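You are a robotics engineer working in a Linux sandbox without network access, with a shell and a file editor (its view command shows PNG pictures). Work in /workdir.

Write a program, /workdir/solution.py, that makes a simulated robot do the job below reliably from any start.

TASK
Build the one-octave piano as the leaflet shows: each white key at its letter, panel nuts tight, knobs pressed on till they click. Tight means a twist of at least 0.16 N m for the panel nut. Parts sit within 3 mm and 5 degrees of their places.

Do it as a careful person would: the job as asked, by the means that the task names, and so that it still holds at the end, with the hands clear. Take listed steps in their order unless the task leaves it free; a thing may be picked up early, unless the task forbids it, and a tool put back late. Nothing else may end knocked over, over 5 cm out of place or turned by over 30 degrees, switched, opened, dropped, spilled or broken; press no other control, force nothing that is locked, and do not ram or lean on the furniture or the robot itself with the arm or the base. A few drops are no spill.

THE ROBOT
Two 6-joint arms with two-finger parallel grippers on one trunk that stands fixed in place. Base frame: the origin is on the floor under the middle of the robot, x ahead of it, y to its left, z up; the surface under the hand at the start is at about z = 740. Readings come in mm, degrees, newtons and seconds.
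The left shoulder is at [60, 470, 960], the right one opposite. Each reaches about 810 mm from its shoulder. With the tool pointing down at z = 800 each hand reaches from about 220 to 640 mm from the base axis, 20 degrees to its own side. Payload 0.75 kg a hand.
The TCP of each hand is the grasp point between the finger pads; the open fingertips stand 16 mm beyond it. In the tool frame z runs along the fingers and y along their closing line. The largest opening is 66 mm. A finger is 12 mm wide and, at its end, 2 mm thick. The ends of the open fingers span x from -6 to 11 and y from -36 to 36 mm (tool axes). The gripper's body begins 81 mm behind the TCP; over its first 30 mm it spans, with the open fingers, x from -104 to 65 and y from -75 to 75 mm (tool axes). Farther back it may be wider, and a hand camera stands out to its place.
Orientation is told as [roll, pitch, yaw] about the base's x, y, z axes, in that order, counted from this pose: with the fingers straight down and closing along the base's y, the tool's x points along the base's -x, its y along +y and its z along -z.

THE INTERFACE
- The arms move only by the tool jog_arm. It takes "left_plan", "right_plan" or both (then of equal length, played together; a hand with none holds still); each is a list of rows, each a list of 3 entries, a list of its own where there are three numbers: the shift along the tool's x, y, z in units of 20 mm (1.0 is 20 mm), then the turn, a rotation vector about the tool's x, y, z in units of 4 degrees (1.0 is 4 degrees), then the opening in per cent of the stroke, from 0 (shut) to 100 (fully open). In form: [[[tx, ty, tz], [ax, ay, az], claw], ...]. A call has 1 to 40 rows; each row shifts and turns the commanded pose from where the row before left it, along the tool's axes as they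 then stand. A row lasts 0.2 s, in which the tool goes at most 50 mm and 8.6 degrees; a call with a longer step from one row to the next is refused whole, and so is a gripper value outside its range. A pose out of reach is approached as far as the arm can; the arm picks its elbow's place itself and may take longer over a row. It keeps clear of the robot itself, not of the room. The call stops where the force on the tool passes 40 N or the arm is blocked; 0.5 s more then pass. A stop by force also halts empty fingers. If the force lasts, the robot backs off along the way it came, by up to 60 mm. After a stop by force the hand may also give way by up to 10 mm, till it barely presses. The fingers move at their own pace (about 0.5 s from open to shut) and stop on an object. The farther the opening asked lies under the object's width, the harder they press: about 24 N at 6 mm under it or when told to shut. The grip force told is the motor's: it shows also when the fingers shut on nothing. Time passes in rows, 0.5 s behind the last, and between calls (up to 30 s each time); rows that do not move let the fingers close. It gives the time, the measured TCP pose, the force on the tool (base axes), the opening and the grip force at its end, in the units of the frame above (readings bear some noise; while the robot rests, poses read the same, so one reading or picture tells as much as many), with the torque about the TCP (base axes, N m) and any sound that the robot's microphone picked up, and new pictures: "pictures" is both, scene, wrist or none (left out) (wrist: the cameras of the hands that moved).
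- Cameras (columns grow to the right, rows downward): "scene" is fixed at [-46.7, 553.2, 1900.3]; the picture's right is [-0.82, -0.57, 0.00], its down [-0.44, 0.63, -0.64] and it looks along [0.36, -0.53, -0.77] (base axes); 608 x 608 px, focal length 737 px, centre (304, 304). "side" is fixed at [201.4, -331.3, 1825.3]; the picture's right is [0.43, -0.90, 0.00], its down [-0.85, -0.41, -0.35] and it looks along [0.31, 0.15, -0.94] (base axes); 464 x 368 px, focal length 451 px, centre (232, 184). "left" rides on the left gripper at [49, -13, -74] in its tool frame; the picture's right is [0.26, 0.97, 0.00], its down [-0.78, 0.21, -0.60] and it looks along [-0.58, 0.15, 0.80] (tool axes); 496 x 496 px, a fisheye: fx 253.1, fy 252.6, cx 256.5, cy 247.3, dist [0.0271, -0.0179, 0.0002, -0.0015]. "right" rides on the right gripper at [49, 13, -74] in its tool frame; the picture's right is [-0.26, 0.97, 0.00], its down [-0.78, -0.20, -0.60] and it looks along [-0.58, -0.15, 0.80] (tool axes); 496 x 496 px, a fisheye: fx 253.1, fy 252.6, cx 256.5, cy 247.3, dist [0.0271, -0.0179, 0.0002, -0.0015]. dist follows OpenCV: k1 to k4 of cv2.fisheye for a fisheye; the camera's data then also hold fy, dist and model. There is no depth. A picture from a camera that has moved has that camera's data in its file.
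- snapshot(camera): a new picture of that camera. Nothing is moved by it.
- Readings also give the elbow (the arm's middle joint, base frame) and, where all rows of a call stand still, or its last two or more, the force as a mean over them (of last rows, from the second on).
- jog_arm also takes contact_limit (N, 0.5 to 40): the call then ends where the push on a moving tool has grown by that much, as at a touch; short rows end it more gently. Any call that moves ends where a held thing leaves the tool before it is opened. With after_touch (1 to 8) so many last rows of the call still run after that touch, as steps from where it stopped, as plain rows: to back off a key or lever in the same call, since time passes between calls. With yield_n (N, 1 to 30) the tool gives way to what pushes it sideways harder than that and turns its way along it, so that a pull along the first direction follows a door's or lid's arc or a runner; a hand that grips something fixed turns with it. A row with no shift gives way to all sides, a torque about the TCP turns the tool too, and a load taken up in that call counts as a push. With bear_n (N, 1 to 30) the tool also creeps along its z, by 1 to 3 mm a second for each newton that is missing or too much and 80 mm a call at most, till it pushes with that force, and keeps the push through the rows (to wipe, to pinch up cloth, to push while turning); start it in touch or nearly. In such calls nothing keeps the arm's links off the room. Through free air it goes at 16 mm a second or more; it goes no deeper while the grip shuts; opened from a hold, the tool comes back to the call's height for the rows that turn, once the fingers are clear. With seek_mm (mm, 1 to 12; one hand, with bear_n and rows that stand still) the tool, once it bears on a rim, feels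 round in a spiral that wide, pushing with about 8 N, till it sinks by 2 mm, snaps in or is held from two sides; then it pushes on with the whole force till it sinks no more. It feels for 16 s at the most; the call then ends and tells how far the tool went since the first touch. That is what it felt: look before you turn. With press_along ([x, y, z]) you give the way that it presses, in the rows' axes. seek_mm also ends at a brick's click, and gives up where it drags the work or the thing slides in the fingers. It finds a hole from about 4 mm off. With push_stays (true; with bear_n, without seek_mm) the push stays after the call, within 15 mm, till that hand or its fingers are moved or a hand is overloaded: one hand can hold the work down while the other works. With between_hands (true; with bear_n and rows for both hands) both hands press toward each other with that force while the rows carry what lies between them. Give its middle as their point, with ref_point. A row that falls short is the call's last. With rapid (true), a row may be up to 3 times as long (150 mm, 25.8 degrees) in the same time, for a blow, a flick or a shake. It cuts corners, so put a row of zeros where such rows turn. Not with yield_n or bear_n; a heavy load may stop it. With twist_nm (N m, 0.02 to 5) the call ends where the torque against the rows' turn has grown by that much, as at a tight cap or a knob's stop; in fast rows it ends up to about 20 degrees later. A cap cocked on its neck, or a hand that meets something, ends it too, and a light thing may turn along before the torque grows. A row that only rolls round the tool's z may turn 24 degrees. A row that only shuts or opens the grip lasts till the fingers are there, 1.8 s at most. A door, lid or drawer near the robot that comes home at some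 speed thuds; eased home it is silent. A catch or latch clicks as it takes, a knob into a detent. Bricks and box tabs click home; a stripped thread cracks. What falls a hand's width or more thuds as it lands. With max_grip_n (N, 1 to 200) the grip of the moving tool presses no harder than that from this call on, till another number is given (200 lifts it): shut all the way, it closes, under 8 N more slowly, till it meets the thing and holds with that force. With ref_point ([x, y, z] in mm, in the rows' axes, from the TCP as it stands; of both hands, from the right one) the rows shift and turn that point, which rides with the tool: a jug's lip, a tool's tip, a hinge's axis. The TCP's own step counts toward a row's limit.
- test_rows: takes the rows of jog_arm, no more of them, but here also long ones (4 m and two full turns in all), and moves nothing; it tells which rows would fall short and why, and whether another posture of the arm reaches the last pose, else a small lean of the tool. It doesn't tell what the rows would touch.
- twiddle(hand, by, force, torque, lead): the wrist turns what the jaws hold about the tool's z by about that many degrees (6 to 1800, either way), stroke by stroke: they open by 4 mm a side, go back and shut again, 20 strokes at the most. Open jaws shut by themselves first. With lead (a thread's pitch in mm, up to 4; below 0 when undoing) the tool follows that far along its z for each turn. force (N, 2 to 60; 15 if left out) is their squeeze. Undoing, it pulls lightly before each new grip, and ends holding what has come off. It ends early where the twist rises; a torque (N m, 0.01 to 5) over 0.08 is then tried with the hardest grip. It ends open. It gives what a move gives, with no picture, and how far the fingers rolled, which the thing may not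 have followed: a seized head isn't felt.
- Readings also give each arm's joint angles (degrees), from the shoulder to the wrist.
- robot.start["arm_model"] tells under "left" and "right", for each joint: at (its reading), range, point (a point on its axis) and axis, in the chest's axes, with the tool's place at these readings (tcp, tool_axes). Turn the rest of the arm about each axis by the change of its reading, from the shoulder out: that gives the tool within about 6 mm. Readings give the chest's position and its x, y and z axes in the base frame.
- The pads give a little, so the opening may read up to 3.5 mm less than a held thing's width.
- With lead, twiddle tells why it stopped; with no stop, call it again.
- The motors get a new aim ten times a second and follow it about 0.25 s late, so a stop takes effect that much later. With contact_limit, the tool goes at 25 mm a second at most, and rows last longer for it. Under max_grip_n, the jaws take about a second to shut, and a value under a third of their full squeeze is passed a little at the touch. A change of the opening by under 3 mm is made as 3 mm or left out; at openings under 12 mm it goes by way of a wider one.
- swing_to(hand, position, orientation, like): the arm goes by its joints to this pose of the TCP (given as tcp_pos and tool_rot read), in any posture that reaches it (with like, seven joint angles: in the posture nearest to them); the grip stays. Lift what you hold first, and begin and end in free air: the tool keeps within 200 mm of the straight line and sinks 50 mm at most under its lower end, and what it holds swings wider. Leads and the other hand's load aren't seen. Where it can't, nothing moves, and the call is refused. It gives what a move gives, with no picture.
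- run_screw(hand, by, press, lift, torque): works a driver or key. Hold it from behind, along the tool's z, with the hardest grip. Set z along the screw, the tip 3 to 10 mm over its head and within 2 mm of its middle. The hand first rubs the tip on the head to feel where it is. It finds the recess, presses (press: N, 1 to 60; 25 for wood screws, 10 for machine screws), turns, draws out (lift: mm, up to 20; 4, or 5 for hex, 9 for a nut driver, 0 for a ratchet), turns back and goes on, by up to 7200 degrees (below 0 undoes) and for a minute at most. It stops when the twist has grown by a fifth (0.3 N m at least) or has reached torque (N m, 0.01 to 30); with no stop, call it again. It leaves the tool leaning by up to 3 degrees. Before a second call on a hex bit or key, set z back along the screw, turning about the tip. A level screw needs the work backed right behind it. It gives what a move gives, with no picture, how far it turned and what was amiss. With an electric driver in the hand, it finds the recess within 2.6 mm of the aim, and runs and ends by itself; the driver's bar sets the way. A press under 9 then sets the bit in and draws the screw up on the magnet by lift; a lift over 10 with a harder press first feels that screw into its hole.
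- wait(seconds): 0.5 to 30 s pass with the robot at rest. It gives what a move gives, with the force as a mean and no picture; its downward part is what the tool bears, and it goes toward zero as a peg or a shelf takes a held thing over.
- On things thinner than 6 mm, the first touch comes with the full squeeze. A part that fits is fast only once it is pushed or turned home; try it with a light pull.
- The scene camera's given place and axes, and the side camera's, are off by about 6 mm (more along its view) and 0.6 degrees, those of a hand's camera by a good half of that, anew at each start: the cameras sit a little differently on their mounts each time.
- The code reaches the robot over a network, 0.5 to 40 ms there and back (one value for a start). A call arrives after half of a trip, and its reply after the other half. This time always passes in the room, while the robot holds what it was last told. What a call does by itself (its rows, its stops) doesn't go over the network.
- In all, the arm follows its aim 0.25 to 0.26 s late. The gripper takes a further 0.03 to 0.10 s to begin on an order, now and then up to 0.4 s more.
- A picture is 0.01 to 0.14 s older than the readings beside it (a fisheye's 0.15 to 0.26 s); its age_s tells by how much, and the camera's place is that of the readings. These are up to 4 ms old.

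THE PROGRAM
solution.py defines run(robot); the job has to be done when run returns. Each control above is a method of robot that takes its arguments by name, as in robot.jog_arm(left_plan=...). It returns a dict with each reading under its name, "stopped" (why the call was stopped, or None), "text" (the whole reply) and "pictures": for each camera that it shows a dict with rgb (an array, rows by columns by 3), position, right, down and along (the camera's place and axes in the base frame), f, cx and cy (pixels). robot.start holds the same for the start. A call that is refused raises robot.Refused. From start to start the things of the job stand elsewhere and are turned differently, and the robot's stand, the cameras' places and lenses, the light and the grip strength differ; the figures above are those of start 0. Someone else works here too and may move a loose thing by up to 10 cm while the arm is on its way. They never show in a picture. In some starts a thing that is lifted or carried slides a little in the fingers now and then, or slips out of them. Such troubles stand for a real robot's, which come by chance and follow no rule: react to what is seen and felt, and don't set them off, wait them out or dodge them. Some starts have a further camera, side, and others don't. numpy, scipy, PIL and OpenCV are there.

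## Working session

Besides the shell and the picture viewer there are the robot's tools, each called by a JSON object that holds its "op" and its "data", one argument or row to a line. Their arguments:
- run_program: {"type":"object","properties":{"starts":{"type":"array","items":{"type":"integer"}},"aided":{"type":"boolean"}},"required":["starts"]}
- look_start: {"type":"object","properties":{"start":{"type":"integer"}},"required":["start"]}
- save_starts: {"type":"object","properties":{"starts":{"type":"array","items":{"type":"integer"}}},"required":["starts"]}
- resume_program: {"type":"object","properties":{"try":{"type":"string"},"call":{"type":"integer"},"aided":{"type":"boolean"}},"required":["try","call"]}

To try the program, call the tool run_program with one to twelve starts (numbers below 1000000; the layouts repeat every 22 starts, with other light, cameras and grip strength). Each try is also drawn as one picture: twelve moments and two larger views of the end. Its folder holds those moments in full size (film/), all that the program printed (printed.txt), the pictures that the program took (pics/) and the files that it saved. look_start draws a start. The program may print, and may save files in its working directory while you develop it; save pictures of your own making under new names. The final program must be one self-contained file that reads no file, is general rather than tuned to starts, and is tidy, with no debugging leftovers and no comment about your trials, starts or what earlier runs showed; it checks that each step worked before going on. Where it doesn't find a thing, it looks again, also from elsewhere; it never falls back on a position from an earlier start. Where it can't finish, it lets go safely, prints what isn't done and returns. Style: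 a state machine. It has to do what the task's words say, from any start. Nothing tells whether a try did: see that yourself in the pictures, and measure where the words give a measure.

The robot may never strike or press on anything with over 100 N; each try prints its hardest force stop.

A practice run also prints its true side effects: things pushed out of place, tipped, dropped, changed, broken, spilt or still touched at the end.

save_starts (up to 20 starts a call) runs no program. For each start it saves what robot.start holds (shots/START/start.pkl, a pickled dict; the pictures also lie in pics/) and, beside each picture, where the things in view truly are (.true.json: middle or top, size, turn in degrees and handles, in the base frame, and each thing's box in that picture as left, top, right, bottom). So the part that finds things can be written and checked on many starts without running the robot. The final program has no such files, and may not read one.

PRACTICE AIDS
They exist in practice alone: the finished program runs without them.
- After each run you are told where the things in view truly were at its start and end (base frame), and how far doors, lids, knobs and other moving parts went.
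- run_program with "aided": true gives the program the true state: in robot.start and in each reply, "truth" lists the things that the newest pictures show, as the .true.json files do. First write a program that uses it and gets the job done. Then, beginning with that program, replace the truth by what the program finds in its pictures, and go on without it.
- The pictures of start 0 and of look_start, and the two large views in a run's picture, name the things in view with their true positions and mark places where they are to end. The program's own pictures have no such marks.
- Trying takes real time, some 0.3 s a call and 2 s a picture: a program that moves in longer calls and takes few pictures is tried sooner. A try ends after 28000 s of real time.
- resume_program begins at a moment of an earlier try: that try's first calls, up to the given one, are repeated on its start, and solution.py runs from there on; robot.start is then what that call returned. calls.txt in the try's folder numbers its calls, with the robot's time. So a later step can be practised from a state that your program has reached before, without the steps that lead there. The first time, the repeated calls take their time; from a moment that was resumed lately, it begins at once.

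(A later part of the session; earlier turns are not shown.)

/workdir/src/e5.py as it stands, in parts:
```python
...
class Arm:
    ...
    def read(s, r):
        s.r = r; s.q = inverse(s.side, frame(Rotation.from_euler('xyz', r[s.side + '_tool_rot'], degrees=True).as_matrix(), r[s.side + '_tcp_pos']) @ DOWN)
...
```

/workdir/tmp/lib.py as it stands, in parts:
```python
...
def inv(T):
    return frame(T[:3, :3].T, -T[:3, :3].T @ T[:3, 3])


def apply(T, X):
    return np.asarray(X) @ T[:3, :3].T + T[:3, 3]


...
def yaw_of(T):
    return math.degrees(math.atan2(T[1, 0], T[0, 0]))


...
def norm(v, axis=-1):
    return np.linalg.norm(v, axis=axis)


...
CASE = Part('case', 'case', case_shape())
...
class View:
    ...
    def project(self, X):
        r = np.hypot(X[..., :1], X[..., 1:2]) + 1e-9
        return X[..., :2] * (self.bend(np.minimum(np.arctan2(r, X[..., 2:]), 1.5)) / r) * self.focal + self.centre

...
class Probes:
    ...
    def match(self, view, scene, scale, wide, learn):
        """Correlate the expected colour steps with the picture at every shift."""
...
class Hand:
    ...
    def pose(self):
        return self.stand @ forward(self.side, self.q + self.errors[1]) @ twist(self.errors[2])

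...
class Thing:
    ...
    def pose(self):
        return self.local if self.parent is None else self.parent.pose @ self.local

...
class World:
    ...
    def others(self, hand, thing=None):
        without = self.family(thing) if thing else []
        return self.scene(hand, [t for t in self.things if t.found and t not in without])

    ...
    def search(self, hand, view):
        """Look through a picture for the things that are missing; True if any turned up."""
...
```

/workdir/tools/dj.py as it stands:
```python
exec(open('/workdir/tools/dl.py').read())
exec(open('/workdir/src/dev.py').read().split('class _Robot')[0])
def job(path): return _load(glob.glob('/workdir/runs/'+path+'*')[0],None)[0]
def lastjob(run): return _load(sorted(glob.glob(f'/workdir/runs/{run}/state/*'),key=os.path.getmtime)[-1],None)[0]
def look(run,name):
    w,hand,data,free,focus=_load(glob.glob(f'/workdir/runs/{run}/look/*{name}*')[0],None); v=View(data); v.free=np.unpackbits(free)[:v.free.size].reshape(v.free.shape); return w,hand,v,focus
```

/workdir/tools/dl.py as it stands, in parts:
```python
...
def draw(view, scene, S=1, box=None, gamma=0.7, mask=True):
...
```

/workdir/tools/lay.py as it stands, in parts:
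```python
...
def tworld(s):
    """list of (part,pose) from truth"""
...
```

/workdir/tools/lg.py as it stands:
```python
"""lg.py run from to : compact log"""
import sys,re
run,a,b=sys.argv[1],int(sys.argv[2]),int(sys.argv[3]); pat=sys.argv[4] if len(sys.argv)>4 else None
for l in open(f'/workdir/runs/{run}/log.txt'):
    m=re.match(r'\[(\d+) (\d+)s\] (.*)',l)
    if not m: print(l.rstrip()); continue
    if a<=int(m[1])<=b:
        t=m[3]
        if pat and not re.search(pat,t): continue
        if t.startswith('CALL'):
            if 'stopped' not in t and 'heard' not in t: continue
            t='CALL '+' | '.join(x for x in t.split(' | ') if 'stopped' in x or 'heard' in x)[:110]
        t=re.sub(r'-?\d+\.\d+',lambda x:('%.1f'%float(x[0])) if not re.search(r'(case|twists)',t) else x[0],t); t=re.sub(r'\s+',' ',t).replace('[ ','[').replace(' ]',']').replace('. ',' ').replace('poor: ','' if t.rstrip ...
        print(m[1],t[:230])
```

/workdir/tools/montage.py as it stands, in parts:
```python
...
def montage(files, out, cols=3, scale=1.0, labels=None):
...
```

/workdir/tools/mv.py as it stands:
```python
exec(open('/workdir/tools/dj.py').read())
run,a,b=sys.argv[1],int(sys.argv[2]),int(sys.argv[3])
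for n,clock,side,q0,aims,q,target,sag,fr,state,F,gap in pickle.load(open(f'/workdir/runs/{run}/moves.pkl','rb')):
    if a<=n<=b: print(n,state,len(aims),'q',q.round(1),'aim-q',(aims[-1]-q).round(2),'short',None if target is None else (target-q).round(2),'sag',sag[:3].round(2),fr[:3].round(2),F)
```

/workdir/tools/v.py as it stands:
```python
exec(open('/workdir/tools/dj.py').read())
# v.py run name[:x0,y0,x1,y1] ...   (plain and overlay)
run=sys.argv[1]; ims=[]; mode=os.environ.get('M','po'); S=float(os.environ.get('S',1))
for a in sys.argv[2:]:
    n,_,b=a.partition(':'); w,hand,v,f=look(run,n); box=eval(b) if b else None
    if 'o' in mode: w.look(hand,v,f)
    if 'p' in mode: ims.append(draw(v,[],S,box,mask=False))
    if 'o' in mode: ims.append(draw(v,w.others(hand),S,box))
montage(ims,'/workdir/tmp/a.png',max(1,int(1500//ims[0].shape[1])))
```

View /workdir/tmp/a.png

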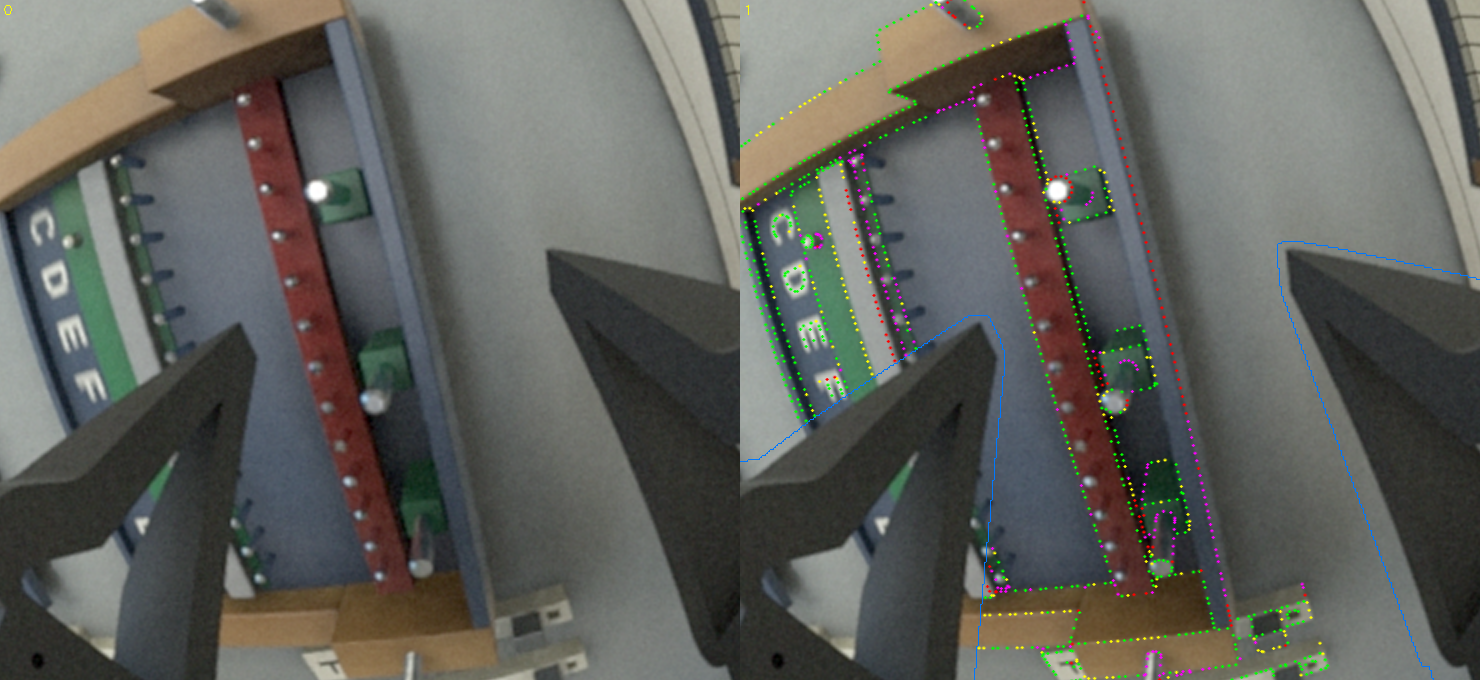

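```bash
cd /workdir; for s in 1 5 0; do python tools/lg.py 025_start$s 0 2000 'twist|nut \[' | cut -c1-190 | head -42; echo; done; grep -m3 -A3 twist_nm runs/025_start1/log.txt | cut -c1-400
```

```text
801  nut [-0.0 -0.0 6.4] miss [-0.2 -0.1 2.6]
810  nut [-0.0 -0.0 5.7] miss [0.1 0.3 -0.0]
816  nut [-0.0 -0.0 4.9] miss [-0.1 -0.7 -0.7]
821  nut [-0.0 -0 4.3] miss [-0.8 1.1 0.3]
829  nut [-0.0 0 3.5] miss [-0.7 -0.8 -0.1]
834  nut [-0.0 -0 2.8] miss [-0.5 0.6 -0.7]
839  nut [-0.0 -0.0 2.1] miss [0.2 0.4 0.5]
844  nut [-0.0 -0.0 1.3] miss [-0.8 -1.2 0.3]
849 CALL stopped in row 27 (right hand): the torque grew by the amount asked; the commanded pose is now the measured on
853  twists [0.11, 0.32, 0.34, 0.29]
879  nut [0.0 -0.0 6.5] miss [1.3 -2.4 -1.4]
888  nut [0.0 -0 5.4] miss [1.9 1.3 -0.0]
897  nut [-0.0 0.0 4.4] miss [1.0 1.1 1.0]
905  nut [-0.0 -0 3.6] miss [2.1 1.4 -0.7]
913  nut [-0.0 -0.0 2.7] miss [3.1 1.6 -1.1]
921  nut [-0.1 -0.1 1.7] miss [2.7 1.7 -0.5]
929  nut [-0.1 -0.0 0.7] miss [3.1 1.6 -0.3]
937  nut [-0.1 -0.0 -0.2] miss [2.2 2.6 -0.1]
945  nut [-0.0 -0.0 -0.6] miss [2.5 3.0 -0.7]
950 CALL stopped in row 3 (right hand): the torque grew by the amount asked; the commanded pose is now the measured one
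960  twists [0.18, 0.21, 0.18, 0.17, 0.1, 0.18, 0.2, 0.24, 0.27, 0.31]

795  nut [0 -0.1 7.2] miss [-1.6 2.3 3.0]
804  nut [0.0 -0.0 6.3] miss [-2.0 -0.2 2.6]
813  nut [-0.0 -0.0 5.5] miss [-0.0 -0.4 -3.7]
822  nut [0 -0.0 4.8] miss [-0.2 -1.6 -1.8]
830  nut [-0.0 -0.0 4.0] miss [-0.9 -0.8 2.5]
838  nut [-0.0 -0.0 3.3] miss [-1.4 0.6 -0.0]
846  nut [-0.0 -0.0 2.5] miss [-1.4 -0.1 2.1]
854  nut [-0.0 -0.0 1.8] miss [-0.9 -0.6 0.9]
859 CALL stopped in row 28 (right hand): the torque grew by the amount asked; the commanded pose is now the measured on
864  twists [0.2, 0.21, 0.3, 0.29, 0.36]
920  nut [-0.2 -0.4 4.2] miss [1.1 -0.3 -4.2]
928  nut [-0.0 0.0 3.4] miss [3.5 2.0 -1.0]
936  nut [-0.0 0.0 2.8] miss [3.3 1.4 -0.6]
944  nut [0.0 0.0 2.2] miss [3.5 3.3 -1.0]
952  nut [-0.0 0.0 1.5] miss [3.2 2.9 0.3]
960  nut [-0.0 0.1 0.6] miss [2.6 1.7 -0.8]
968  nut [-0.0 0.0 0.0] miss [2.1 2.6 0.6]
976  nut [0.0 0.1 -0.3] miss [3.2 1.6 -0.3]
981 CALL stopped in row 33 (right hand): the torque grew by the amount asked; the commanded pose is now the measured on
985  twists [0.16, 0.28, 0.29, 0.29]

676  nut [0 -0.1 6.6] miss [-1.6 2.6 2.8]
685  nut [-0 -0.1 6.0] miss [-1.7 -0.4 -0.6]
694  nut [-0 -0.0 5.3] miss [-2.3 -1.3 1.]
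703  nut [-0 -0.0 4.6] miss [-0.4 -2.7 -5.2]
711  nut [-0.0 -0.0 4.0] miss [-1.5 -1.1 -1.4]
719  nut [0 -0.0 3.2] miss [-0.7 -1.5 -2.3]
727  nut [-0.0 -0.0 2.5] miss [-0.6 -0.6 -1.1]
735  nut [-0.0 -0.0 1.8] miss [-0.9 0.1 -1.2]
740 CALL stopped in row 30 (right hand): the torque grew by the amount asked; the commanded pose is now the measured on
750  twists [0.17, 0.24, 0.26, 0.25, 0.24, 0.21, 0.13, 0.07, 0.08, 0.16]
753  nut [0.0 -0.0 1.1] miss [-2.5 -5.4 -5.9]
769  nut [0.0 -0.1 0.9] miss [-0.2 0.6 3.0]
774 CALL stopped in row 11 (right hand): the held thing left the tool; the commanded pose is now the measured one
777  nut [-0.8 -0.3 0.7] miss [13.1 15.3 -3.4]
782 CALL stopped in row 6 (right hand): the held thing left the tool; the commanded pose is now the measured one
785  nut [-0.9 -0.4 0.5] miss [12.1 7.5 -10.8]
790 CALL stopped in row 3 (right hand): the torque grew by the amount asked; the commanded pose is now the measured one
800  twists [0.22, 0.24, 0.24, 0.21, 0.05, 0.06, 0.07, 0.1, 0.16, 0.21]
803  nut [-0.6 -0.5 0.4] miss [4.1 3.6 -4.6]
808 CALL stopped in row 10 (right hand): the held thing left the tool; the commanded pose is now the measured one
811  nut [-0.1 -0.0 0.4] miss [13.2 15.1 -2.6]
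816 CALL stopped in row 8 (right hand): the torque grew by the amount asked; the commanded pose is now the measured one
819  nut [-0.7 -0.6 0.3] miss [9.3 8.1 -3.1]
824 CALL stopped in row 8 (right hand): the torque grew by the amount asked; the commanded pose is now the measured one
827  nut [-0.9 -0.8 -0.2] miss [8.1 6.6 -2.2]
832 CALL stopped in row 13 (right hand): the held thing left the tool; the commanded pose is now the measured one
835  nut [-0.1 -0.0 0.5] miss [12.1 26.2 -2.9]
869  nut [-0.8 0.1 0.2] miss [-0.9 -0.6 1.6]

[798 1369s] CALL jog_arm {'pictures': 'none', 'twist_nm': 0.2} right_ft_torque: [0.21, -0.11, 0.02] | right_finger_gap: 20.7 | right_grip_force: 33.6 | right joints allow a turn about the tool's z of: [40.0, -300.0]
[800 1372s] SCREW left nut 
[801 1376s] look 0801_209 r 0.3s jump 0.3 case 0.54/467 left nut 0.62/68 poor: 
[801 1376s]    nut [-0.01 -0.02  6.37] miss [-0.23 -0.06  2.62]
--
[807 1390s] CALL jog_arm {'pictures': 'none', 'twist_nm': 0.2} right_ft_torque: [0.04, -0.06, 0.04] | right_finger_gap: 21.3 | right_grip_force: 32.8 | right joints allow a turn about the tool's z of: [40.0, -300.0]
[809 1394s] SCREW left nut 
[810 1397s] look 0810_210 r 0.3s jump 0.2 case 0.55/458 left nut 0.62/66 poor: 
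[810 1397s]    nut [-0.02 -0.01  5.68] miss [ 0.13  0.27 -0.04]
[813 1408s] CALL jog_arm {'pictures': 'none', 'twist_nm': 0.2} right_ft_torque: [0.14, -0.07, 0.0] | right_finger_gap: 20.7 | right_grip_force: 33.4 | right joints allow a turn about the tool's z of: [40.0, -300.0]
[815 1412s] SCREW left nut 
[816 1415s] look 0816_211 r 0.2s jump 0.2 case 0.55/453 left nut 0.60/65 poor: 
[816 1415s]    nut [-0.01 -0.02  4.93] miss [-0.1  -0.7  -0.74]
```

```bash
cd /workdir; for s in 0 1 2 3 4 5 7; do echo start $s; python tools/lg.py 025_start$s 0 670 'left the tool|heard| -[a-z]+ | -[a-z]+$' | cut -c1-190 | grep -v 'PICK\|PULL' | head -12; done; grep -n 'left the tool' runs/025_start3/log.txt | cut -c1-200
```

```text
start 0
start 1
start 2
start 3
203 CALL stopped in row 7 (right hand): the held thing left the tool; the commanded pose is now the measured one
203  TROUBLE the right arm was stopped (stopped in row 7 (right hand): the held thing left the tool; the commanded pose is now the measured one)
start 4
start 5
start 7
179:[203 416s] CALL jog_arm {'pictures': 'none'} right_ft_torque: [0.01, 0.04, -0.05] | right_finger_gap: 0.0 | right_grip_force: 24.1 | right joints allow a turn about the tool's z of: [100.0, -240.0
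180:[203 416s]    TROUBLE the right arm was stopped (stopped in row 7 (right hand): the held thing left the tool; the commanded pose is now the measured one)
```

```bash
cd /workdir; python tools/lg.py 025_start3 168 250 | cut -c1-170 | grep -v ' h [0-9]'; python tools/mv.py 025_start3 200 204 | cut -c1-100; for s in 0 1 2 3 4 5 7; do echo start $s; grep 'in hand' runs/025_start$s/log.txt | python -c "
import sys,re,numpy as np
np.set_printoptions(suppress=True,precision=1,linewidth=200)
for l in sys.stdin:
    m=re.match(r'\[(\d+).*in hand \[(.*?)\]',l); v=np.array(m[2].split(),float)
    if np.abs(v[[0,2]]).max()>3.2 or np.abs(v[3:]).max()>4: print(m[1],v,end=' ')
" | cut -c1-700; echo; done
```

```text
169 look 0169_049 r 0.2s jump 0.1 case 0.77/723 key E 0.73/94 
169  in hand [-0.4 -0.1 -0.1 -0.3 -0.5 0.3] to seat [0.5 -0.0 8.4 0.1 -0.0 0.1]
169  sockets [0.4 -0 8.5 0.5 -0 8.4]
175 look 0175_050 r 0.2s jump 0.2 case 0.77/675 key E 0.77/93 
175  in hand [-0.4 -0.1 -0.1 -0.4 -0.4 0.3] to seat [-0.4 0.8 1.1 -0.0 0.1 -0.2]
175  sockets [-0.1 0.8 1.0 -0.3 0.8 1.0]
177 CHECK key E 
179 look 0179_051 r 0.3s jump 0.2 case 0.75/1121 key E 0.86/141 
179  seated [-0.3 0.6 0.4 0.2 0.2 0.0] 0.9/141
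179 PICK key F left tip [-5.1 45.3 17.7] lean 40 head 180 span 13 open 25 [415 -25.]
181 look 0181_052 l 0.1s jump 1.6 case 0.00/0 key F 0.38/149 
185  down [-0.2 -0.6 -0.2]
187 SET_DOWN key F 
188 look 0188_053 l 0.2s jump 0.5 case 0.54/201 key F 0.38/118 poor:top panel 0.33/61
188  in hand [-0.5 0.1 -0.9 -0.2 0.8 0.8] to seat [-159.0 -69.8 11.5 1.1 1.0 -15.0]
194 PICK key F right tip [-5.1 3 7.4] lean 5 head -90 span 13 open 25 
196 look 0196_054 r 0.2s jump 0.4 case 0.61/395 key F 0.39/128 
200  down [0.5 0.3 0.5]
202 FIT key F 
203 CALL stopped in row 7 (right hand): the held thing left the tool; the commanded pose is now the measured one
203  TROUBLE the right arm was stopped (stopped in row 7 (right hand): the held thing left the tool; the commanded pose is now the measured one)
203 RECOVER key F 
205 look 0205_055 r 1.0s jump 0.2 case 0.69/249 +key A key G=>key F key A=>key G 
205 PICK key F right tip [-5.1 3 7.] lean -0 head -90 span 13 open 25 
208 look 0208_056 r 0.5s jump 0.4 case 0.74/208 key G 0.81/128 key F=>key G key G=>key F 
208 PICK key F right tip [-5.1 27 3.] lean -0 head -90 span 13 open 25 [590 -375.]
209 look 0209_057 r 0.3s jump 0.7 case 0.53/249 key F 0.77/130 
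213  down [-0.4 -0.1 0.6]
215 SET_DOWN key F 
216 look 0216_058 r 0.2s jump 0.5 case 0.59/115 key F 0.48/84 poor:yellow knob 0.29/31
216  in hand [-0.1 -0.1 -1.1 -0.2 1.2 0.8] to seat [202.9 80.6 12.5 -0.9 -1.1 125.2]
222 PICK key F right tip [-5.1 3 7.] lean -0 head -90 span 13 open 25 
223 look 0223_059 r 0.2s jump 0.4 case 0.59/725 key F 0.78/123 
227  down [-0.1 -0.2 -0.6]
229 FIT key F 
230 look 0230_060 r 0.3s jump 0.2 case 0.77/820 key F 0.65/88 
230  in hand [-0.0 -0.1 -0.5 -0.1 0.8 0.9] to seat [-1.0 -0.7 31.8 2 -1.6 -0.8]
232 look 0232_061 r 0.2s jump 0.1 case 0.77/799 key F 0.67/93 
232  in hand [-0.0 -0.1 -0.7 -0.3 0.8 0.9] to seat [-1.4 -0.0 20.2 1.2 -0.3 0.2]
236 look 0236_062 r 0.2s jump 0.2 case 0.78/827 key F 0.80/94 
236  in hand [0.1 -0.1 -0.7 -0.3 0.5 0.9] to seat [-0.0 0.4 8.9 0.3 0 -0.1]
236  sockets [0.1 0.4 9.2 -0.0 0.4 8.9]
242 look 0242_063 r 0.3s jump 0.5 case 0.77/838 key F 0.83/94 
242  in hand [0.1 -0.1 -0.8 -0.3 0.3 0.8] to seat [-0.1 0.9 7.2 0.5 0.2 -0.1]
242  sockets [-0.1 0.9 7.7 -0.1 0.9 7.2]
243 look 0243_064 r 0.3s jump 0.5 case 0.73/814 key F 0.65/95 
243  in hand [0.1 -0.1 -0.8 -0.3 0.3 0.8] to seat [1.4 -0.0 24.9 2.6 -0.6 -0.2]
245 look 0245_065 r 0.2s jump 0.1 case 0.72/816 key F 0.66/93 
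245  in hand [0.1 -0.1 -0.7 -0.3 0.2 0.8] to seat [0.1 -0.2 20.1 1.6 -0.3 0.3]
249 look 0249_066 r 0.2s jump 0.2 case 0.73/843 key F 0.80/96 
249  in hand [0.2 -0.1 -0.7 -0.3 -0.4 0.8] to seat [0.4 -0.3 8 0.6 -0.1 -0.1]
249  sockets [0.5 -0.3 8.6 0.4 -0.3 8.1]
200 PICK 2 q [52.3 61.4 46.1 -3.2 72.2 67.2] aim-q [-0.26 -0.33 -1.13  0.07  0.38 -0.27] short [-0.1
202 PICK 3 q [52.3 61.4 45.  -3.1 73.9 66.9] aim-q [-0.06 -2.74  0.06 -0.13 -0.57  0.04] short [-0.0
203 FIT 8 q [52.3 58.5 42.5 -3.1 79.8 66.6] aim-q [-0.04 -2.97 -0.46 -0.04  0.3  -0.32] short [ 0.  
start 0
156 [ 0.8  0.2 -1.4 -1.5  5.6  0.1] 157 [ 0.9  0.2 -1.4 -1.6  6.2  0.1] 159 [ 0.9  0.3 -1.4 -1.7  6.5  0.1] 163 [ 0.8  0.3 -1.4 -1.8  6.5  0.1] 169 [ 0.8  0.3 -1.4 -1.8  6.5  0.1] 

start 1
262 [ 0.2  0.4  0.4 -1.8  4.5  0.2] 263 [ 0.2  0.4  0.3 -2.   4.3  0.1] 265 [ 0.2  0.4  0.2 -2.   4.5  0.1] 269 [ 0.2  0.5  0.2 -2.1  4.4  0.1] 465 [-0.8  4.8 -1.  -0.5 -4.1  0.5] 471 [-0.8  4.8 -1.1 -0.5 -4.9  0.5] 472 [-0.7  4.8 -1.  -0.5 -5.3  0.5] 474 [-0.7  4.8 -1.  -0.5 -5.3  0.5] 478 [-0.7  4.8 -1.  -0.5 -5.3  0.4] 484 [-0.8  4.8 -1.  -0.5 -5.2  0.4] 485 [-0.7  4.8 -0.9 -0.5 -5.4  0.4] 487 [-0.7  4.8 -0.9 -0.5 -5.4  0.4] 491 [-0.7  4.8 -1.  -0.5 -5.3  0.4] 497 [-0.7  4.8 -1.  -0.5 -5.2  0.4] 498 [-0.7  4.8 -1.  -0.5 -5.4  0.4] 499 [-0.6  4.8 -0.8 -0.5 -5.5  0.4] 500 [-0.6  4.8 -0.7 -0.5 -5.7  0.4] 632 [-1.3  0.5  1.8 -5.2  2.2  0.6] 636 [-1.4  0.5  1.9 -5.2  2.2  0.6] 642 [-1.2  0.5  

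start 2
234 [ 4.5  0.2  1.7  2.8 -0.9 -2.8] 

start 3
350 [-1.3  1.3 -4.1  0.7 -2.9  0. ] 490 [-1.4  1.3 -3.9  0.4 -1.2  0.2] 

start 4
243 [ 0.1  0.1 -0.8 -0.9  4.5  0.1] 245 [ 0.1  0.  -0.8 -1.   4.7  0.1] 249 [ 0.1  0.1 -0.8 -1.   4.7  0.1] 250 [ 0.1  0.1 -0.8 -1.   4.3  0.1] 252 [ 0.1  0.1 -0.8 -1.   4.2  0.1] 256 [ 0.1  0.1 -0.8 -1.1  4.2  0.1] 262 [ 0.1  0.1 -0.9 -1.   4.4  0.1] 

start 5
350 [ -0.6   4.9   0.3  -0.8 -20.4  -0.1] 352 [ -0.6   4.9   0.3  -0.7 -20.6  -0. ] 356 [ -0.5   4.9   0.3  -0.7 -20.6  -0. ] 362 [ -0.5   4.9   0.3  -0.7 -20.7  -0. ] 363 [ -0.5   4.9   0.4  -0.6 -20.7  -0. ] 365 [ -0.5   4.9   0.3  -0.6 -20.7   0.1] 369 [ -0.5   4.9   0.3  -0.6 -20.6   0. ] 375 [ -0.6   4.9   0.3  -0.6 -20.5   0. ] 376 [ -0.6   4.9   0.3  -0.6 -20.5   0.1] 378 [ -0.6   4.9   0.3  -0.5 -20.5   0.1] 382 [ -0.6   4.9   0.3  -0.6 -20.4   0.1] 388 [ -0.6   4.9   0.3  -0.6 -20.5   0.1] 389 [ -0.6   4.9   0.3  -0.6 -20.5   0.1] 390 [ -0.6   4.9   0.4  -0.5 -20.5   0.1] 393 [ -0.5   4.9   0.5  -0.5 -20.6   0.1] 453 [ 0.1  4.9 -0.9 -0.1 -4.1  0.8] 454 [ 0.1  4.9 -0.8 -0.1 -4.2  0.8

start 7
```

```bash
cd /workdir; M=o S=1 python tools/v.py 025_start3 0181_ 0196_ 0205_; python - <<'EOF'
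exec(open('/workdir/tools/dj.py').read())
for n in ('0181_','0196_','0205_','0208_','0209_'):
    w,hand,v,f=look('025_start3',n)
    print(n)
    for t in w.things:
        if t.part.kind=='white' and t.parent is None: print('  ',t.part.name,t.found,t.pose[:2,3].round(0),'%.0f'%yaw_of(t.pose),t.letters.round(2),'%.0f'%t.nearest)
EOF
```

```text
0181_
   key G True [ 434. -378.] -95 [-0.44 -0.25 -1.29 -0.85  0.   -0.64 -1.17 -0.32] 274
   key A True [ 585. -317.] -93 [-0.85 -0.13 -0.14 -0.98 -0.04 -0.03 -0.83 -0.89] 259
   key B True [ 420. -330.] -87 [-1.4  -1.46 -0.09 -1.53 -1.41 -0.85  0.   -1.6 ] 249
   key F True [747. 238.] -20 [-0.39 -0.21 -0.42 -0.44 -0.16  0.   -0.35 -0.43] 324
   wide key C True [619.  32.] -85 [-0.09 -2.17 -1.9  -0.59 -0.52 -1.92 -1.99 -0.01] 221
0196_
   key G True [ 434. -378.] -95 [-0.44 -0.25 -1.29 -0.85  0.   -0.64 -1.17 -0.32] 274
   key A True [ 585. -317.] -93 [-0.85 -0.13 -0.14 -0.98 -0.04 -0.03 -0.83 -0.89] 259
   key B True [ 420. -330.] -86 [-1.4  -1.46 -0.09 -1.53 -1.41 -0.85  0.   -1.6 ] 249
   key F True [416. -24.] -100 [-0.39 -0.21 -0.42 -0.44 -0.16  0.   -0.35 -0.43] 324
   wide key C True [618.  32.] -85 [-0.09 -2.17 -1.9  -0.59 -0.52 -1.92 -1.99 -0.01] 221
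0205_
   key G True [ 434. -378.] -95 [-0.44 -0.25 -1.29 -0.85  0.   -0.64 -1.17 -0.32] 274
   key A True [ 585. -317.] -93 [-0.85 -0.13 -0.14 -0.98 -0.04 -0.03 -0.83 -0.89] 259
   key B True [ 420. -330.] -86 [-1.4  -1.46 -0.09 -1.53 -1.41 -0.85  0.   -1.6 ] 249
   key F False [415. -25.] -101 [-0.39 -0.21 -0.42 -0.44 -0.16  0.   -0.35 -0.43] 324
   wide key C True [619.  32.] -85 [-0.09 -2.17 -1.9  -0.59 -0.52 -1.92 -1.99 -0.01] 221
0208_
   key F True [ 434. -381.] -95 [-0.44 -0.25 -1.29 -0.85  0.   -0.64 -1.17 -0.32] 274
   key G True [ 585. -320.] -93 [-0.85 -0.13 -0.14 -0.98 -0.04 -0.03 -0.83 -0.89] 259
   key B True [ 420. -330.] -86 [-1.4  -1.46 -0.09 -1.53 -1.41 -0.85  0.   -1.6 ] 249
   key A True [412. -17.] -98 [-1.88 -1.28 -2.02 -1.94 -1.36  0.   -2.02 -2.23] 168
   wide key C True [619.  32.] -85 [-0.09 -2.17 -1.9  -0.59 -0.52 -1.92 -1.99 -0.01] 221
0209_
   key G True [ 434. -378.] -95 [-2.78 -1.28 -4.39 -3.34  0.   -3.14 -4.02 -1.09] 136
   key F True [ 585. -323.] -93 [-0.85 -0.13 -0.14 -0.98 -0.04 -0.03 -0.83 -0.89] 259
   key B True [ 420. -330.] -86 [-4.51 -4.69 -0.39 -4.91 -4.53 -3.69  0.   -5.13] 138
   key A True [412. -17.] -98 [-1.88 -1.28 -2.02 -1.94 -1.36  0.   -2.02 -2.23] 168
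   wide key C True [619.  32.] -85 [-0.09 -2.17 -1.9  -0.59 -0.52 -1.92 -1.99 -0.01] 221
```

View /workdir/tmp/a.png

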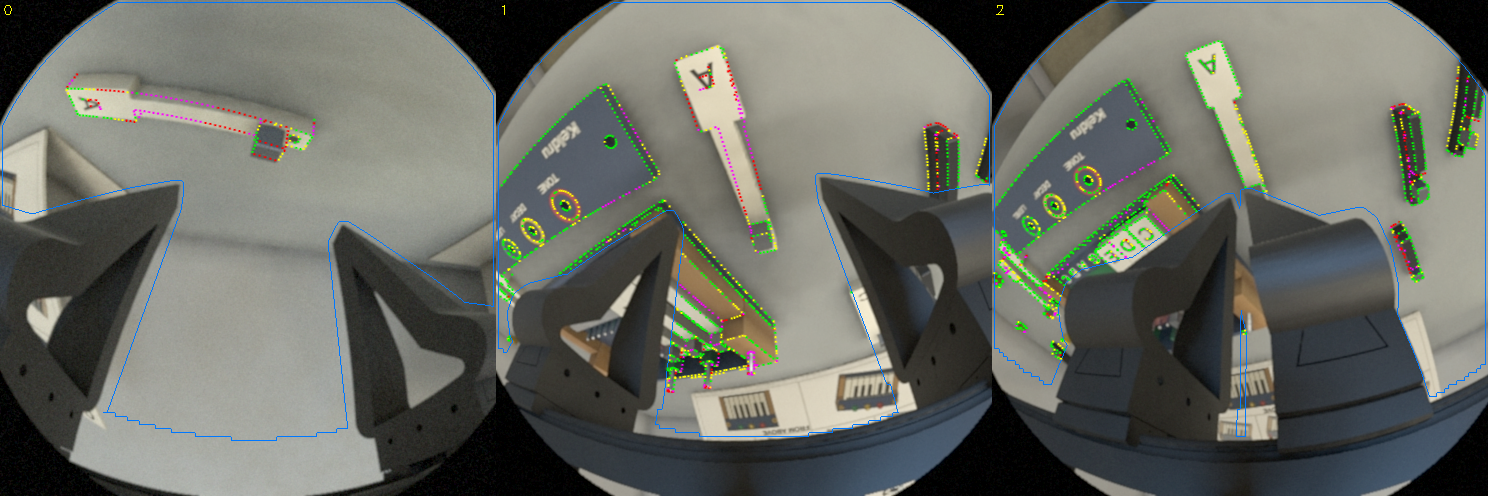

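```bash
cd /workdir; python tools/lg.py 025_start3 0 20 look | cut -c1-250; python - <<'EOF'
exec(open('/workdir/tools/dj.py').read())
ims=[]
for f in sorted(glob.glob('/workdir/runs/025_start3/look/*'))[:7]:
    w,hand,v,_=look('025_start3',os.path.basename(f)[:8]); w.look(hand,v)
    for t in w.things:
        if t.found and t.part.kind=='white' and norm(t.pose[:2,3]-(585,-320))<15:
            print(f[-12:],t.part.name,t.pose[:2,3],yaw_of(t.pose),t.letters,t.nearest,t.agreement)
            c=v.project(apply(inv(hand.camera)@t.pose,(0,0,10))).astype(int).clip(80,416); ims.append(draw(v,w.others(hand),3,(c[0]-80,c[1]-80,c[0]+80,c[1]+80)))
montage(ims[:6],'tmp/a.png',3)
EOF
```

```text
10 look 0010_001 r 2.1s jump 0.0 case 0.00/0 
10 look 0010_002 r 4.0s jump 4.3 case 0.64/444 +case +contact board +key G +key A +key B +left nut +yellow knob 
10 look 0010_003 r 2.4s jump 1.5 case 0.76/239 +key C +black key 1 +black key 2 +right nut 
10 look 0010_004 r 1.3s jump 1.2 case 0.73/118 
10 look 0010_005 r 1.5s jump 0.5 case 0.00/0 +red knob 
10 look 0010_006 r 1.4s jump 0.3 case 0.60/145 
10 look 0010_007 r 1.7s jump 0.6 case 0.61/424 +top panel 
17 look 0017_008 l 1.8s jump 4.4 case 0.31/52 +key D +key E +black key 3 +black key 4 +black key 5 +green knob 
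17 look 0017_009 l 1.3s jump 2.2 case 0.63/155 
17 look 0017_010 l 1.2s jump 0.4 case 0.64/146 +key A +key F key G=>wide key C key A=>key G 
17 look 0017_011 l 0.1s jump 0.3 case 0.53/41 
17 look 0017_012 l 0.1s jump 0.6 case 0.00/0 
17 look 0017_013 l 0.1s jump 0.6 case 0.49/112 
19 look 0019_014 r 0.2s jump 1.2 case 0.61/401 case 0.61/401 
0010_002.pkl key A [ 585.08 -319.35] -89.57075843170776 [-0.28 -0.06 -0.08 -0.43 -0.04  0.   -0.36 -0.17] 307.62380971801724 0.6030519579652753
0010_003.pkl key A [ 585.04 -319.67] -89.78092166643805 [-0.85 -0.13 -0.14 -0.98 -0.04 -0.03 -0.83 -0.89] 258.8727568808157 0.44020248681441426
0010_004.pkl key A [ 585.14 -319.76] -89.80669238114618 [-0.85 -0.13 -0.14 -0.98 -0.04 -0.03 -0.83 -0.89] 258.8727568808157 0.5165751904040174
0010_005.pkl key A [ 585.15 -319.72] -89.81604297969336 [-0.85 -0.13 -0.14 -0.98 -0.04 -0.03 -0.83 -0.89] 258.8727568808157 0.0
0010_006.pkl key A [ 585.15 -319.75] -89.8183489305723 [-0.85 -0.13 -0.14 -0.98 -0.04 -0.03 -0.83 -0.89] 258.8727568808157 0.5282291481182334
0010_007.pkl key A [ 585.19 -319.77] -89.84150529123718 [-0.85 -0.13 -0.14 -0.98 -0.04 -0.03 -0.83 -0.89] 258.8727568808157 0.5541798007088343
```

View /workdir/tmp/a.png

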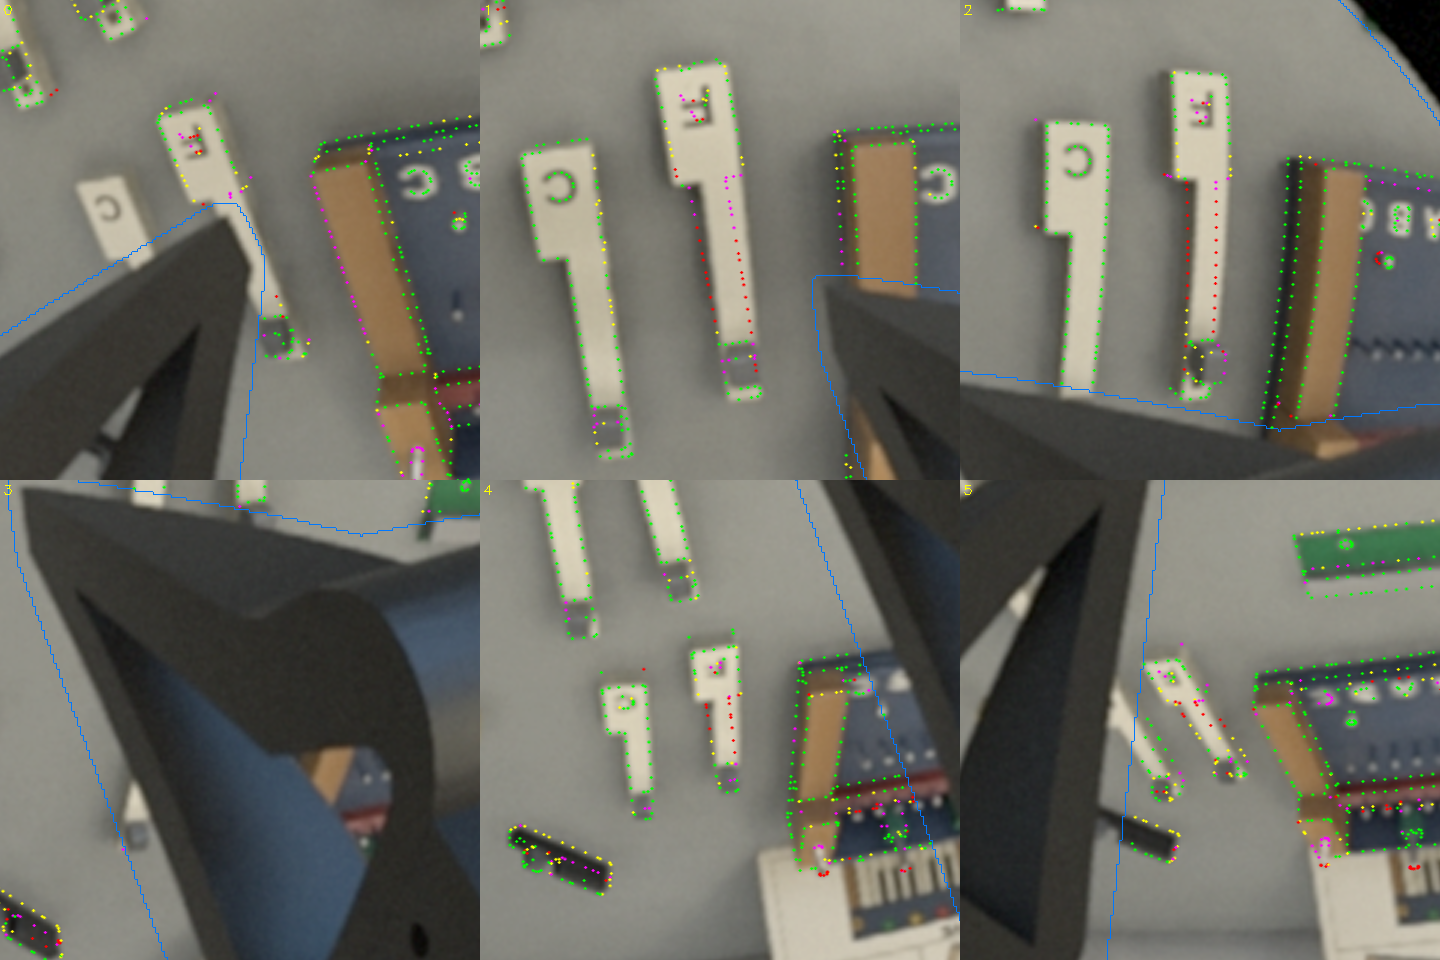

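```bash
cd /workdir; python tools/lg.py 025_start5 652 676 | cut -c1-150; M=o S=1.5 python tools/v.py 025_start5 0660_ 0667_; python - <<'EOF'
exec(open('/workdir/tools/lay.py').read().split("if __name__")[0])
print([tuple(T[:2,3].round().astype(int).tolist()) for s in range(22) for p,T in tworld(s) if p is CASE])
EOF
```

```text
652 PICK black key 5 right tip [0 0 14.9] lean 5 head -90 span 10 open 22 
656 look 0656_165 r 0.2s jump 0.1 case 0.68/579 black key 5 0.58/102 
660  down [-0.1 0.1 -0.6]
662 FIT black key 5 
663 look 0663_166 r 0.4s jump 0.3 case 0.70/1236 black key 5 0.64/65 
663  in hand [-0.8 -0.4 0.8 0.5 0.3 0.5] to seat [2.2 1.8 32.4 2.9 0.4 -0.7]
664  h 25.6 [0.1 1.4 0.0 -0.0 1.4 -0.0] [-5.1 -2.8 0.1] 9.9
665  h 20.6 [0.2 -0.5 -0.6 0.3 -0.5 -0.7] [-4.7 -2.1 0.6] 9.9
665 look 0665_167 r 0.3s jump 0.5 case 0.68/1074 black key 5 0.68/64 
665  in hand [-0.8 -0.4 0.7 0.8 0.4 0.5] to seat [0.8 -0.1 20.1 1.3 -0.7 0.0]
666  h 15.6 [0.7 0.5 0.2 0.6 0.5 0.3] [-5.6 -2.7 1.3] 9.9
667  h 11.6 [0.0 0.6 1.2 -0.2 0.6 1.2] [-4.1 -2.6 0.2] 9.9
668  h 10.1 [-1.1 1.6 2.6 -1.0 1.6 2.3] [1.1 0.4 5.9] 9.9
669  h 8.6 [-1.1 1.6 4.0 -0.9 1.6 3.7] [-4.6 -1.4 5.9] 9.9
669 look 0669_168 r 0.3s jump 0.2 case 0.68/998 black key 5 0.60/62 
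669  in hand [-0.9 -0.4 0.7 0.9 0.4 0.5] to seat [-1.3 1.3 12.4 0.3 0.1 0.3]
669  sockets [-1.5 1.3 12.6 -1.2 1.3 12.3]
670 look 0670_169 r 0.3s jump 0.4 case 0.69/1179 black key 5 0.69/62 
670  in hand [-0.9 -0.5 0.6 1.0 0.5 0.5] to seat [-1.2 0.3 28.2 2.6 -0.8 0.2]
671  h 25.6 [0.4 -0.5 -1.7 0.4 -0.5 -1.6] [-3.8 -1.3 1.2] 9.9
672  h 20.6 [-0.7 1.1 0.5 -0.7 1.1 0.3] [-3.7 -2.7 0.1] 9.9
672 look 0672_170 r 0.2s jump 0.3 case 0.69/1092 black key 5 0.73/62 
672  in hand [-0.9 -0.5 0.5 1.0 0.6 0.4] to seat [-0.8 0.9 21.0 1.4 -0.4 0.0]
673  h 15.6 [-0.3 -0.5 1.0 -0.4 -0.5 1.0] [-6.1 -2 0.9] 9.9
674  h 11.6 [-0.5 0.3 1.1 -0.5 0.3 1.1] [-5.6 -1.9 0.5] 9.9
675  h 10.1 [0.1 0.6 1.9 0.2 0.6 1.9] [1.1 0.9 2.3] 9.9
676  h 8.6 [0.1 0.7 2.8 -0.1 0.7 2.7] [-0.8 -1.8 4.1] 9.9
676 look 0676_171 r 0.3s jump 0.1 case 0.69/971 black key 5 0.66/61 
676  in hand [-0.9 -0.5 0.5 1.1 0.6 0.4] to seat [0.1 0.7 11.3 0.1 -0.1 -0.2]
676  sockets [0.3 0.7 11.3 0.1 0.7 11.3]
[(590, -127), (523, -177), (572, -159), (636, -152), (574, -155), (618, -128), (628, -118), (591, -201), (539, -140), (530, -150), (620, -125), (612, -119), (615, -140), (557, -152), (565, -138), (609, -145), (557, -187), (610, -117), (593, -129), (600, -135), (552, -115), (558, -128)]Traceback (most recent call last):
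  File "/workdir/tools/v.py", line 5, in <module>
    n,_,b=a.partition(':'); w,hand,v,f=look(run,n); box=eval(b) if b else None
                                       ~~~~^^^^^^^
  File "<string>", line 6, in look
IndexError: list index out of range
```

```bash
cd /workdir; cat > tools/st.py <<'EOF'
"""st.py RUNPREFIX : one line a start: tries per fit, troubles"""
import sys,re,glob
for d in sorted(glob.glob(f'/workdir/runs/{sys.argv[1]}_start*'),key=lambda d:int(d.split('start')[-1])):
    out=[]; cur=None; last=''; tr=[]
    for l in open(d+'/log.txt'):
        m=re.match(r'\[(\d+) (\d+)s\] (.*)',l)
        if not m:
            tr.append(l.strip()[:100]); continue
        t=m[3].strip(); last=m[1]+'/'+m[2]+'s'
        if re.match(r'[A-Z_]{3,} ',t) and not t.startswith(('CALL','TROUBLE')):
            s=t.split()[0]; name=re.sub(r'wide key C','W',t[len(s)+1:]); name=re.sub(r'black key ','b',name); name=re.sub(r'key |contact |top | knob','',name).replace(' nut','N').split(' ')[0]
            if s=='FIT': cur=[name,0]; out.append(cur)
            elif s in('PULL','SET_DOWN','FIND','RECOVER'): out.append([dict(PULL='pull',SET_DOWN='>',FIND='FIND'+m[1],RECOVER='')[s],1])
        if re.match(r'h [\d.]+ ',t) and cur is not None:
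            h=float(t.split()[1]); 
            if len(cur)==2: cur.append(h)
            if h==cur[2]: cur[1]+=1
        if t.startswith('TROUBLE'): out.append(['{%s %s}'%(m[1],re.sub(r'the |right |arm was stopped |; the commanded.*|stopped in row \d+ \(\w+ hand\): ','',t[8:])[:44]),1])
        if t.startswith('look') and re.search(r' -[a-z]',t): out.append(['[%s %s]'%(m[1],' '.join(re.findall(r' ([-+][a-z][^-+]*?)(?= [-+]| poor| key \w=>)',t))),1])
        if t.startswith('twists'): out.append(['tw%.2f'%sorted(eval(t[7:]))[-2:][0],1])
        if t.startswith('end'): last+=' '+t[4:]
    print(d.split('_')[-1],last,'::',' '.join(o[0]+('*%d'%o[1] if o[1]>1 else '') for o in out if o[0]),*tr[-3:])
EOF
python tools/st.py 025 | cut -c1-900
```

```text
start0 914/1695s  real 1548 s, cpu 98 s :: board pull pull C D > E*2 {180 fingers did not get down round key F} F*2 G*2 > A B > W*3 pull b1*2 > b2 {479 fingers did not get down round black key 3} > b3 > b4 > b5 pull panel*2 leftN tw0.25 {757 fingers shut to 0.0 mm} tw0.24 {839 fingers shut to 0.0 mm} {850 fingers did not get down round left nut} {859 fingers did not get down round left nut} {873 fingers shut to 0.0 mm} {882 fingers did not get down round left nut} {891 fingers did not get down round left nut} {902 fingers did not get down round left nut} {911 fingers did not get down round left nut}
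start1 1062/1937s  real 1940 s, cpu 101 s :: board pull C D > E F*4 {199 it does not go onto its pins} > F*2 G*3 > A B > W*4 {434 it does not go onto its pins} > W*4 {498 it does not go onto its pins} > W*4 {566 it does not go onto its pins} > W b1 b2 b3 b4 > b5 pull panel [781 -right nut] leftN tw0.32 FIND857 rightN tw0.27 red yellow > green
start2 294/528s  real 518 s, cpu 42 s :: board pull C D > E F*3 G*2 > A B
start3 708/1176s  real 1170 s, cpu 86 s :: pull board pull pull C*3 D > E > F {203 (held thing left tool} > F*4 {282 it does not go onto its pins} > F*4 {346 it does not go onto its pins} > F*4 {416 it does not go onto its pins} > F*4 {486 it does not go onto its pins} > F*4 {556 it does not go onto its pins} > F*4 G A B
start4 342/660s  real 633 s, cpu 58 s :: board pull pull {57 fingers did not get down round case} pull {64 fingers did not get down round case} pull {71 fingers did not get down round case} pull {78 fingers did not get down round case} pull {85 fingers did not get down round case} C D > E > F G*3 > A B
start5 1107/2019s  real 1971 s, cpu 103 s :: pull board pull pull C D > E F G*2 > A*3 B*2 > W*4 {389 it does not go onto its pins} > W*4 {453 it does not go onto its pins} > W*2 pull b1 b2 > b3 > b4 > b5*4 {691 it does not go onto its pins} > b5 pull pull panel leftN tw0.30 {875 fingers did not get down round nut} {882 fingers did not get down round nut} > rightN tw0.29 > red yellow > green*2
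start6 344/824s  real 918 s, cpu 197 s :: [30 -key G +key B] [31 -key E +key G +top panel -right nut -yellow knob] pull [32 -key C -red knob] [44 -key B +yellow knob] [45 -top panel] board*4 {80 it does not go onto its pins} > [90 -left nut] board*2 [118 -black key 1] FIND118 pull pull [121 -key C -key G] [131 +key G +wide key C -left nut] FIND131 [135 -key G] [136 -case -contact board -black key 1 -black key 2] C {143 case is not where it was} [144 -key F] > C [161 -case -contact board] {166 case is not where it was} > [177 -wide key C] C [186 -case -contact board -black key 2] {191 case is not where it was} > C [211 -case -contact board -black key 3] {216 case is not where it was} > C [234 -case -contact board -black key 2] {239 case is not where it was} > C [259 -case -contact board -black key 3] {264 case is not where it was} > C [282 -case -contact board] {287 case is not where it w
start7 261/481s  real 467 s, cpu 36 s :: board pull C D > E F G > A B
```

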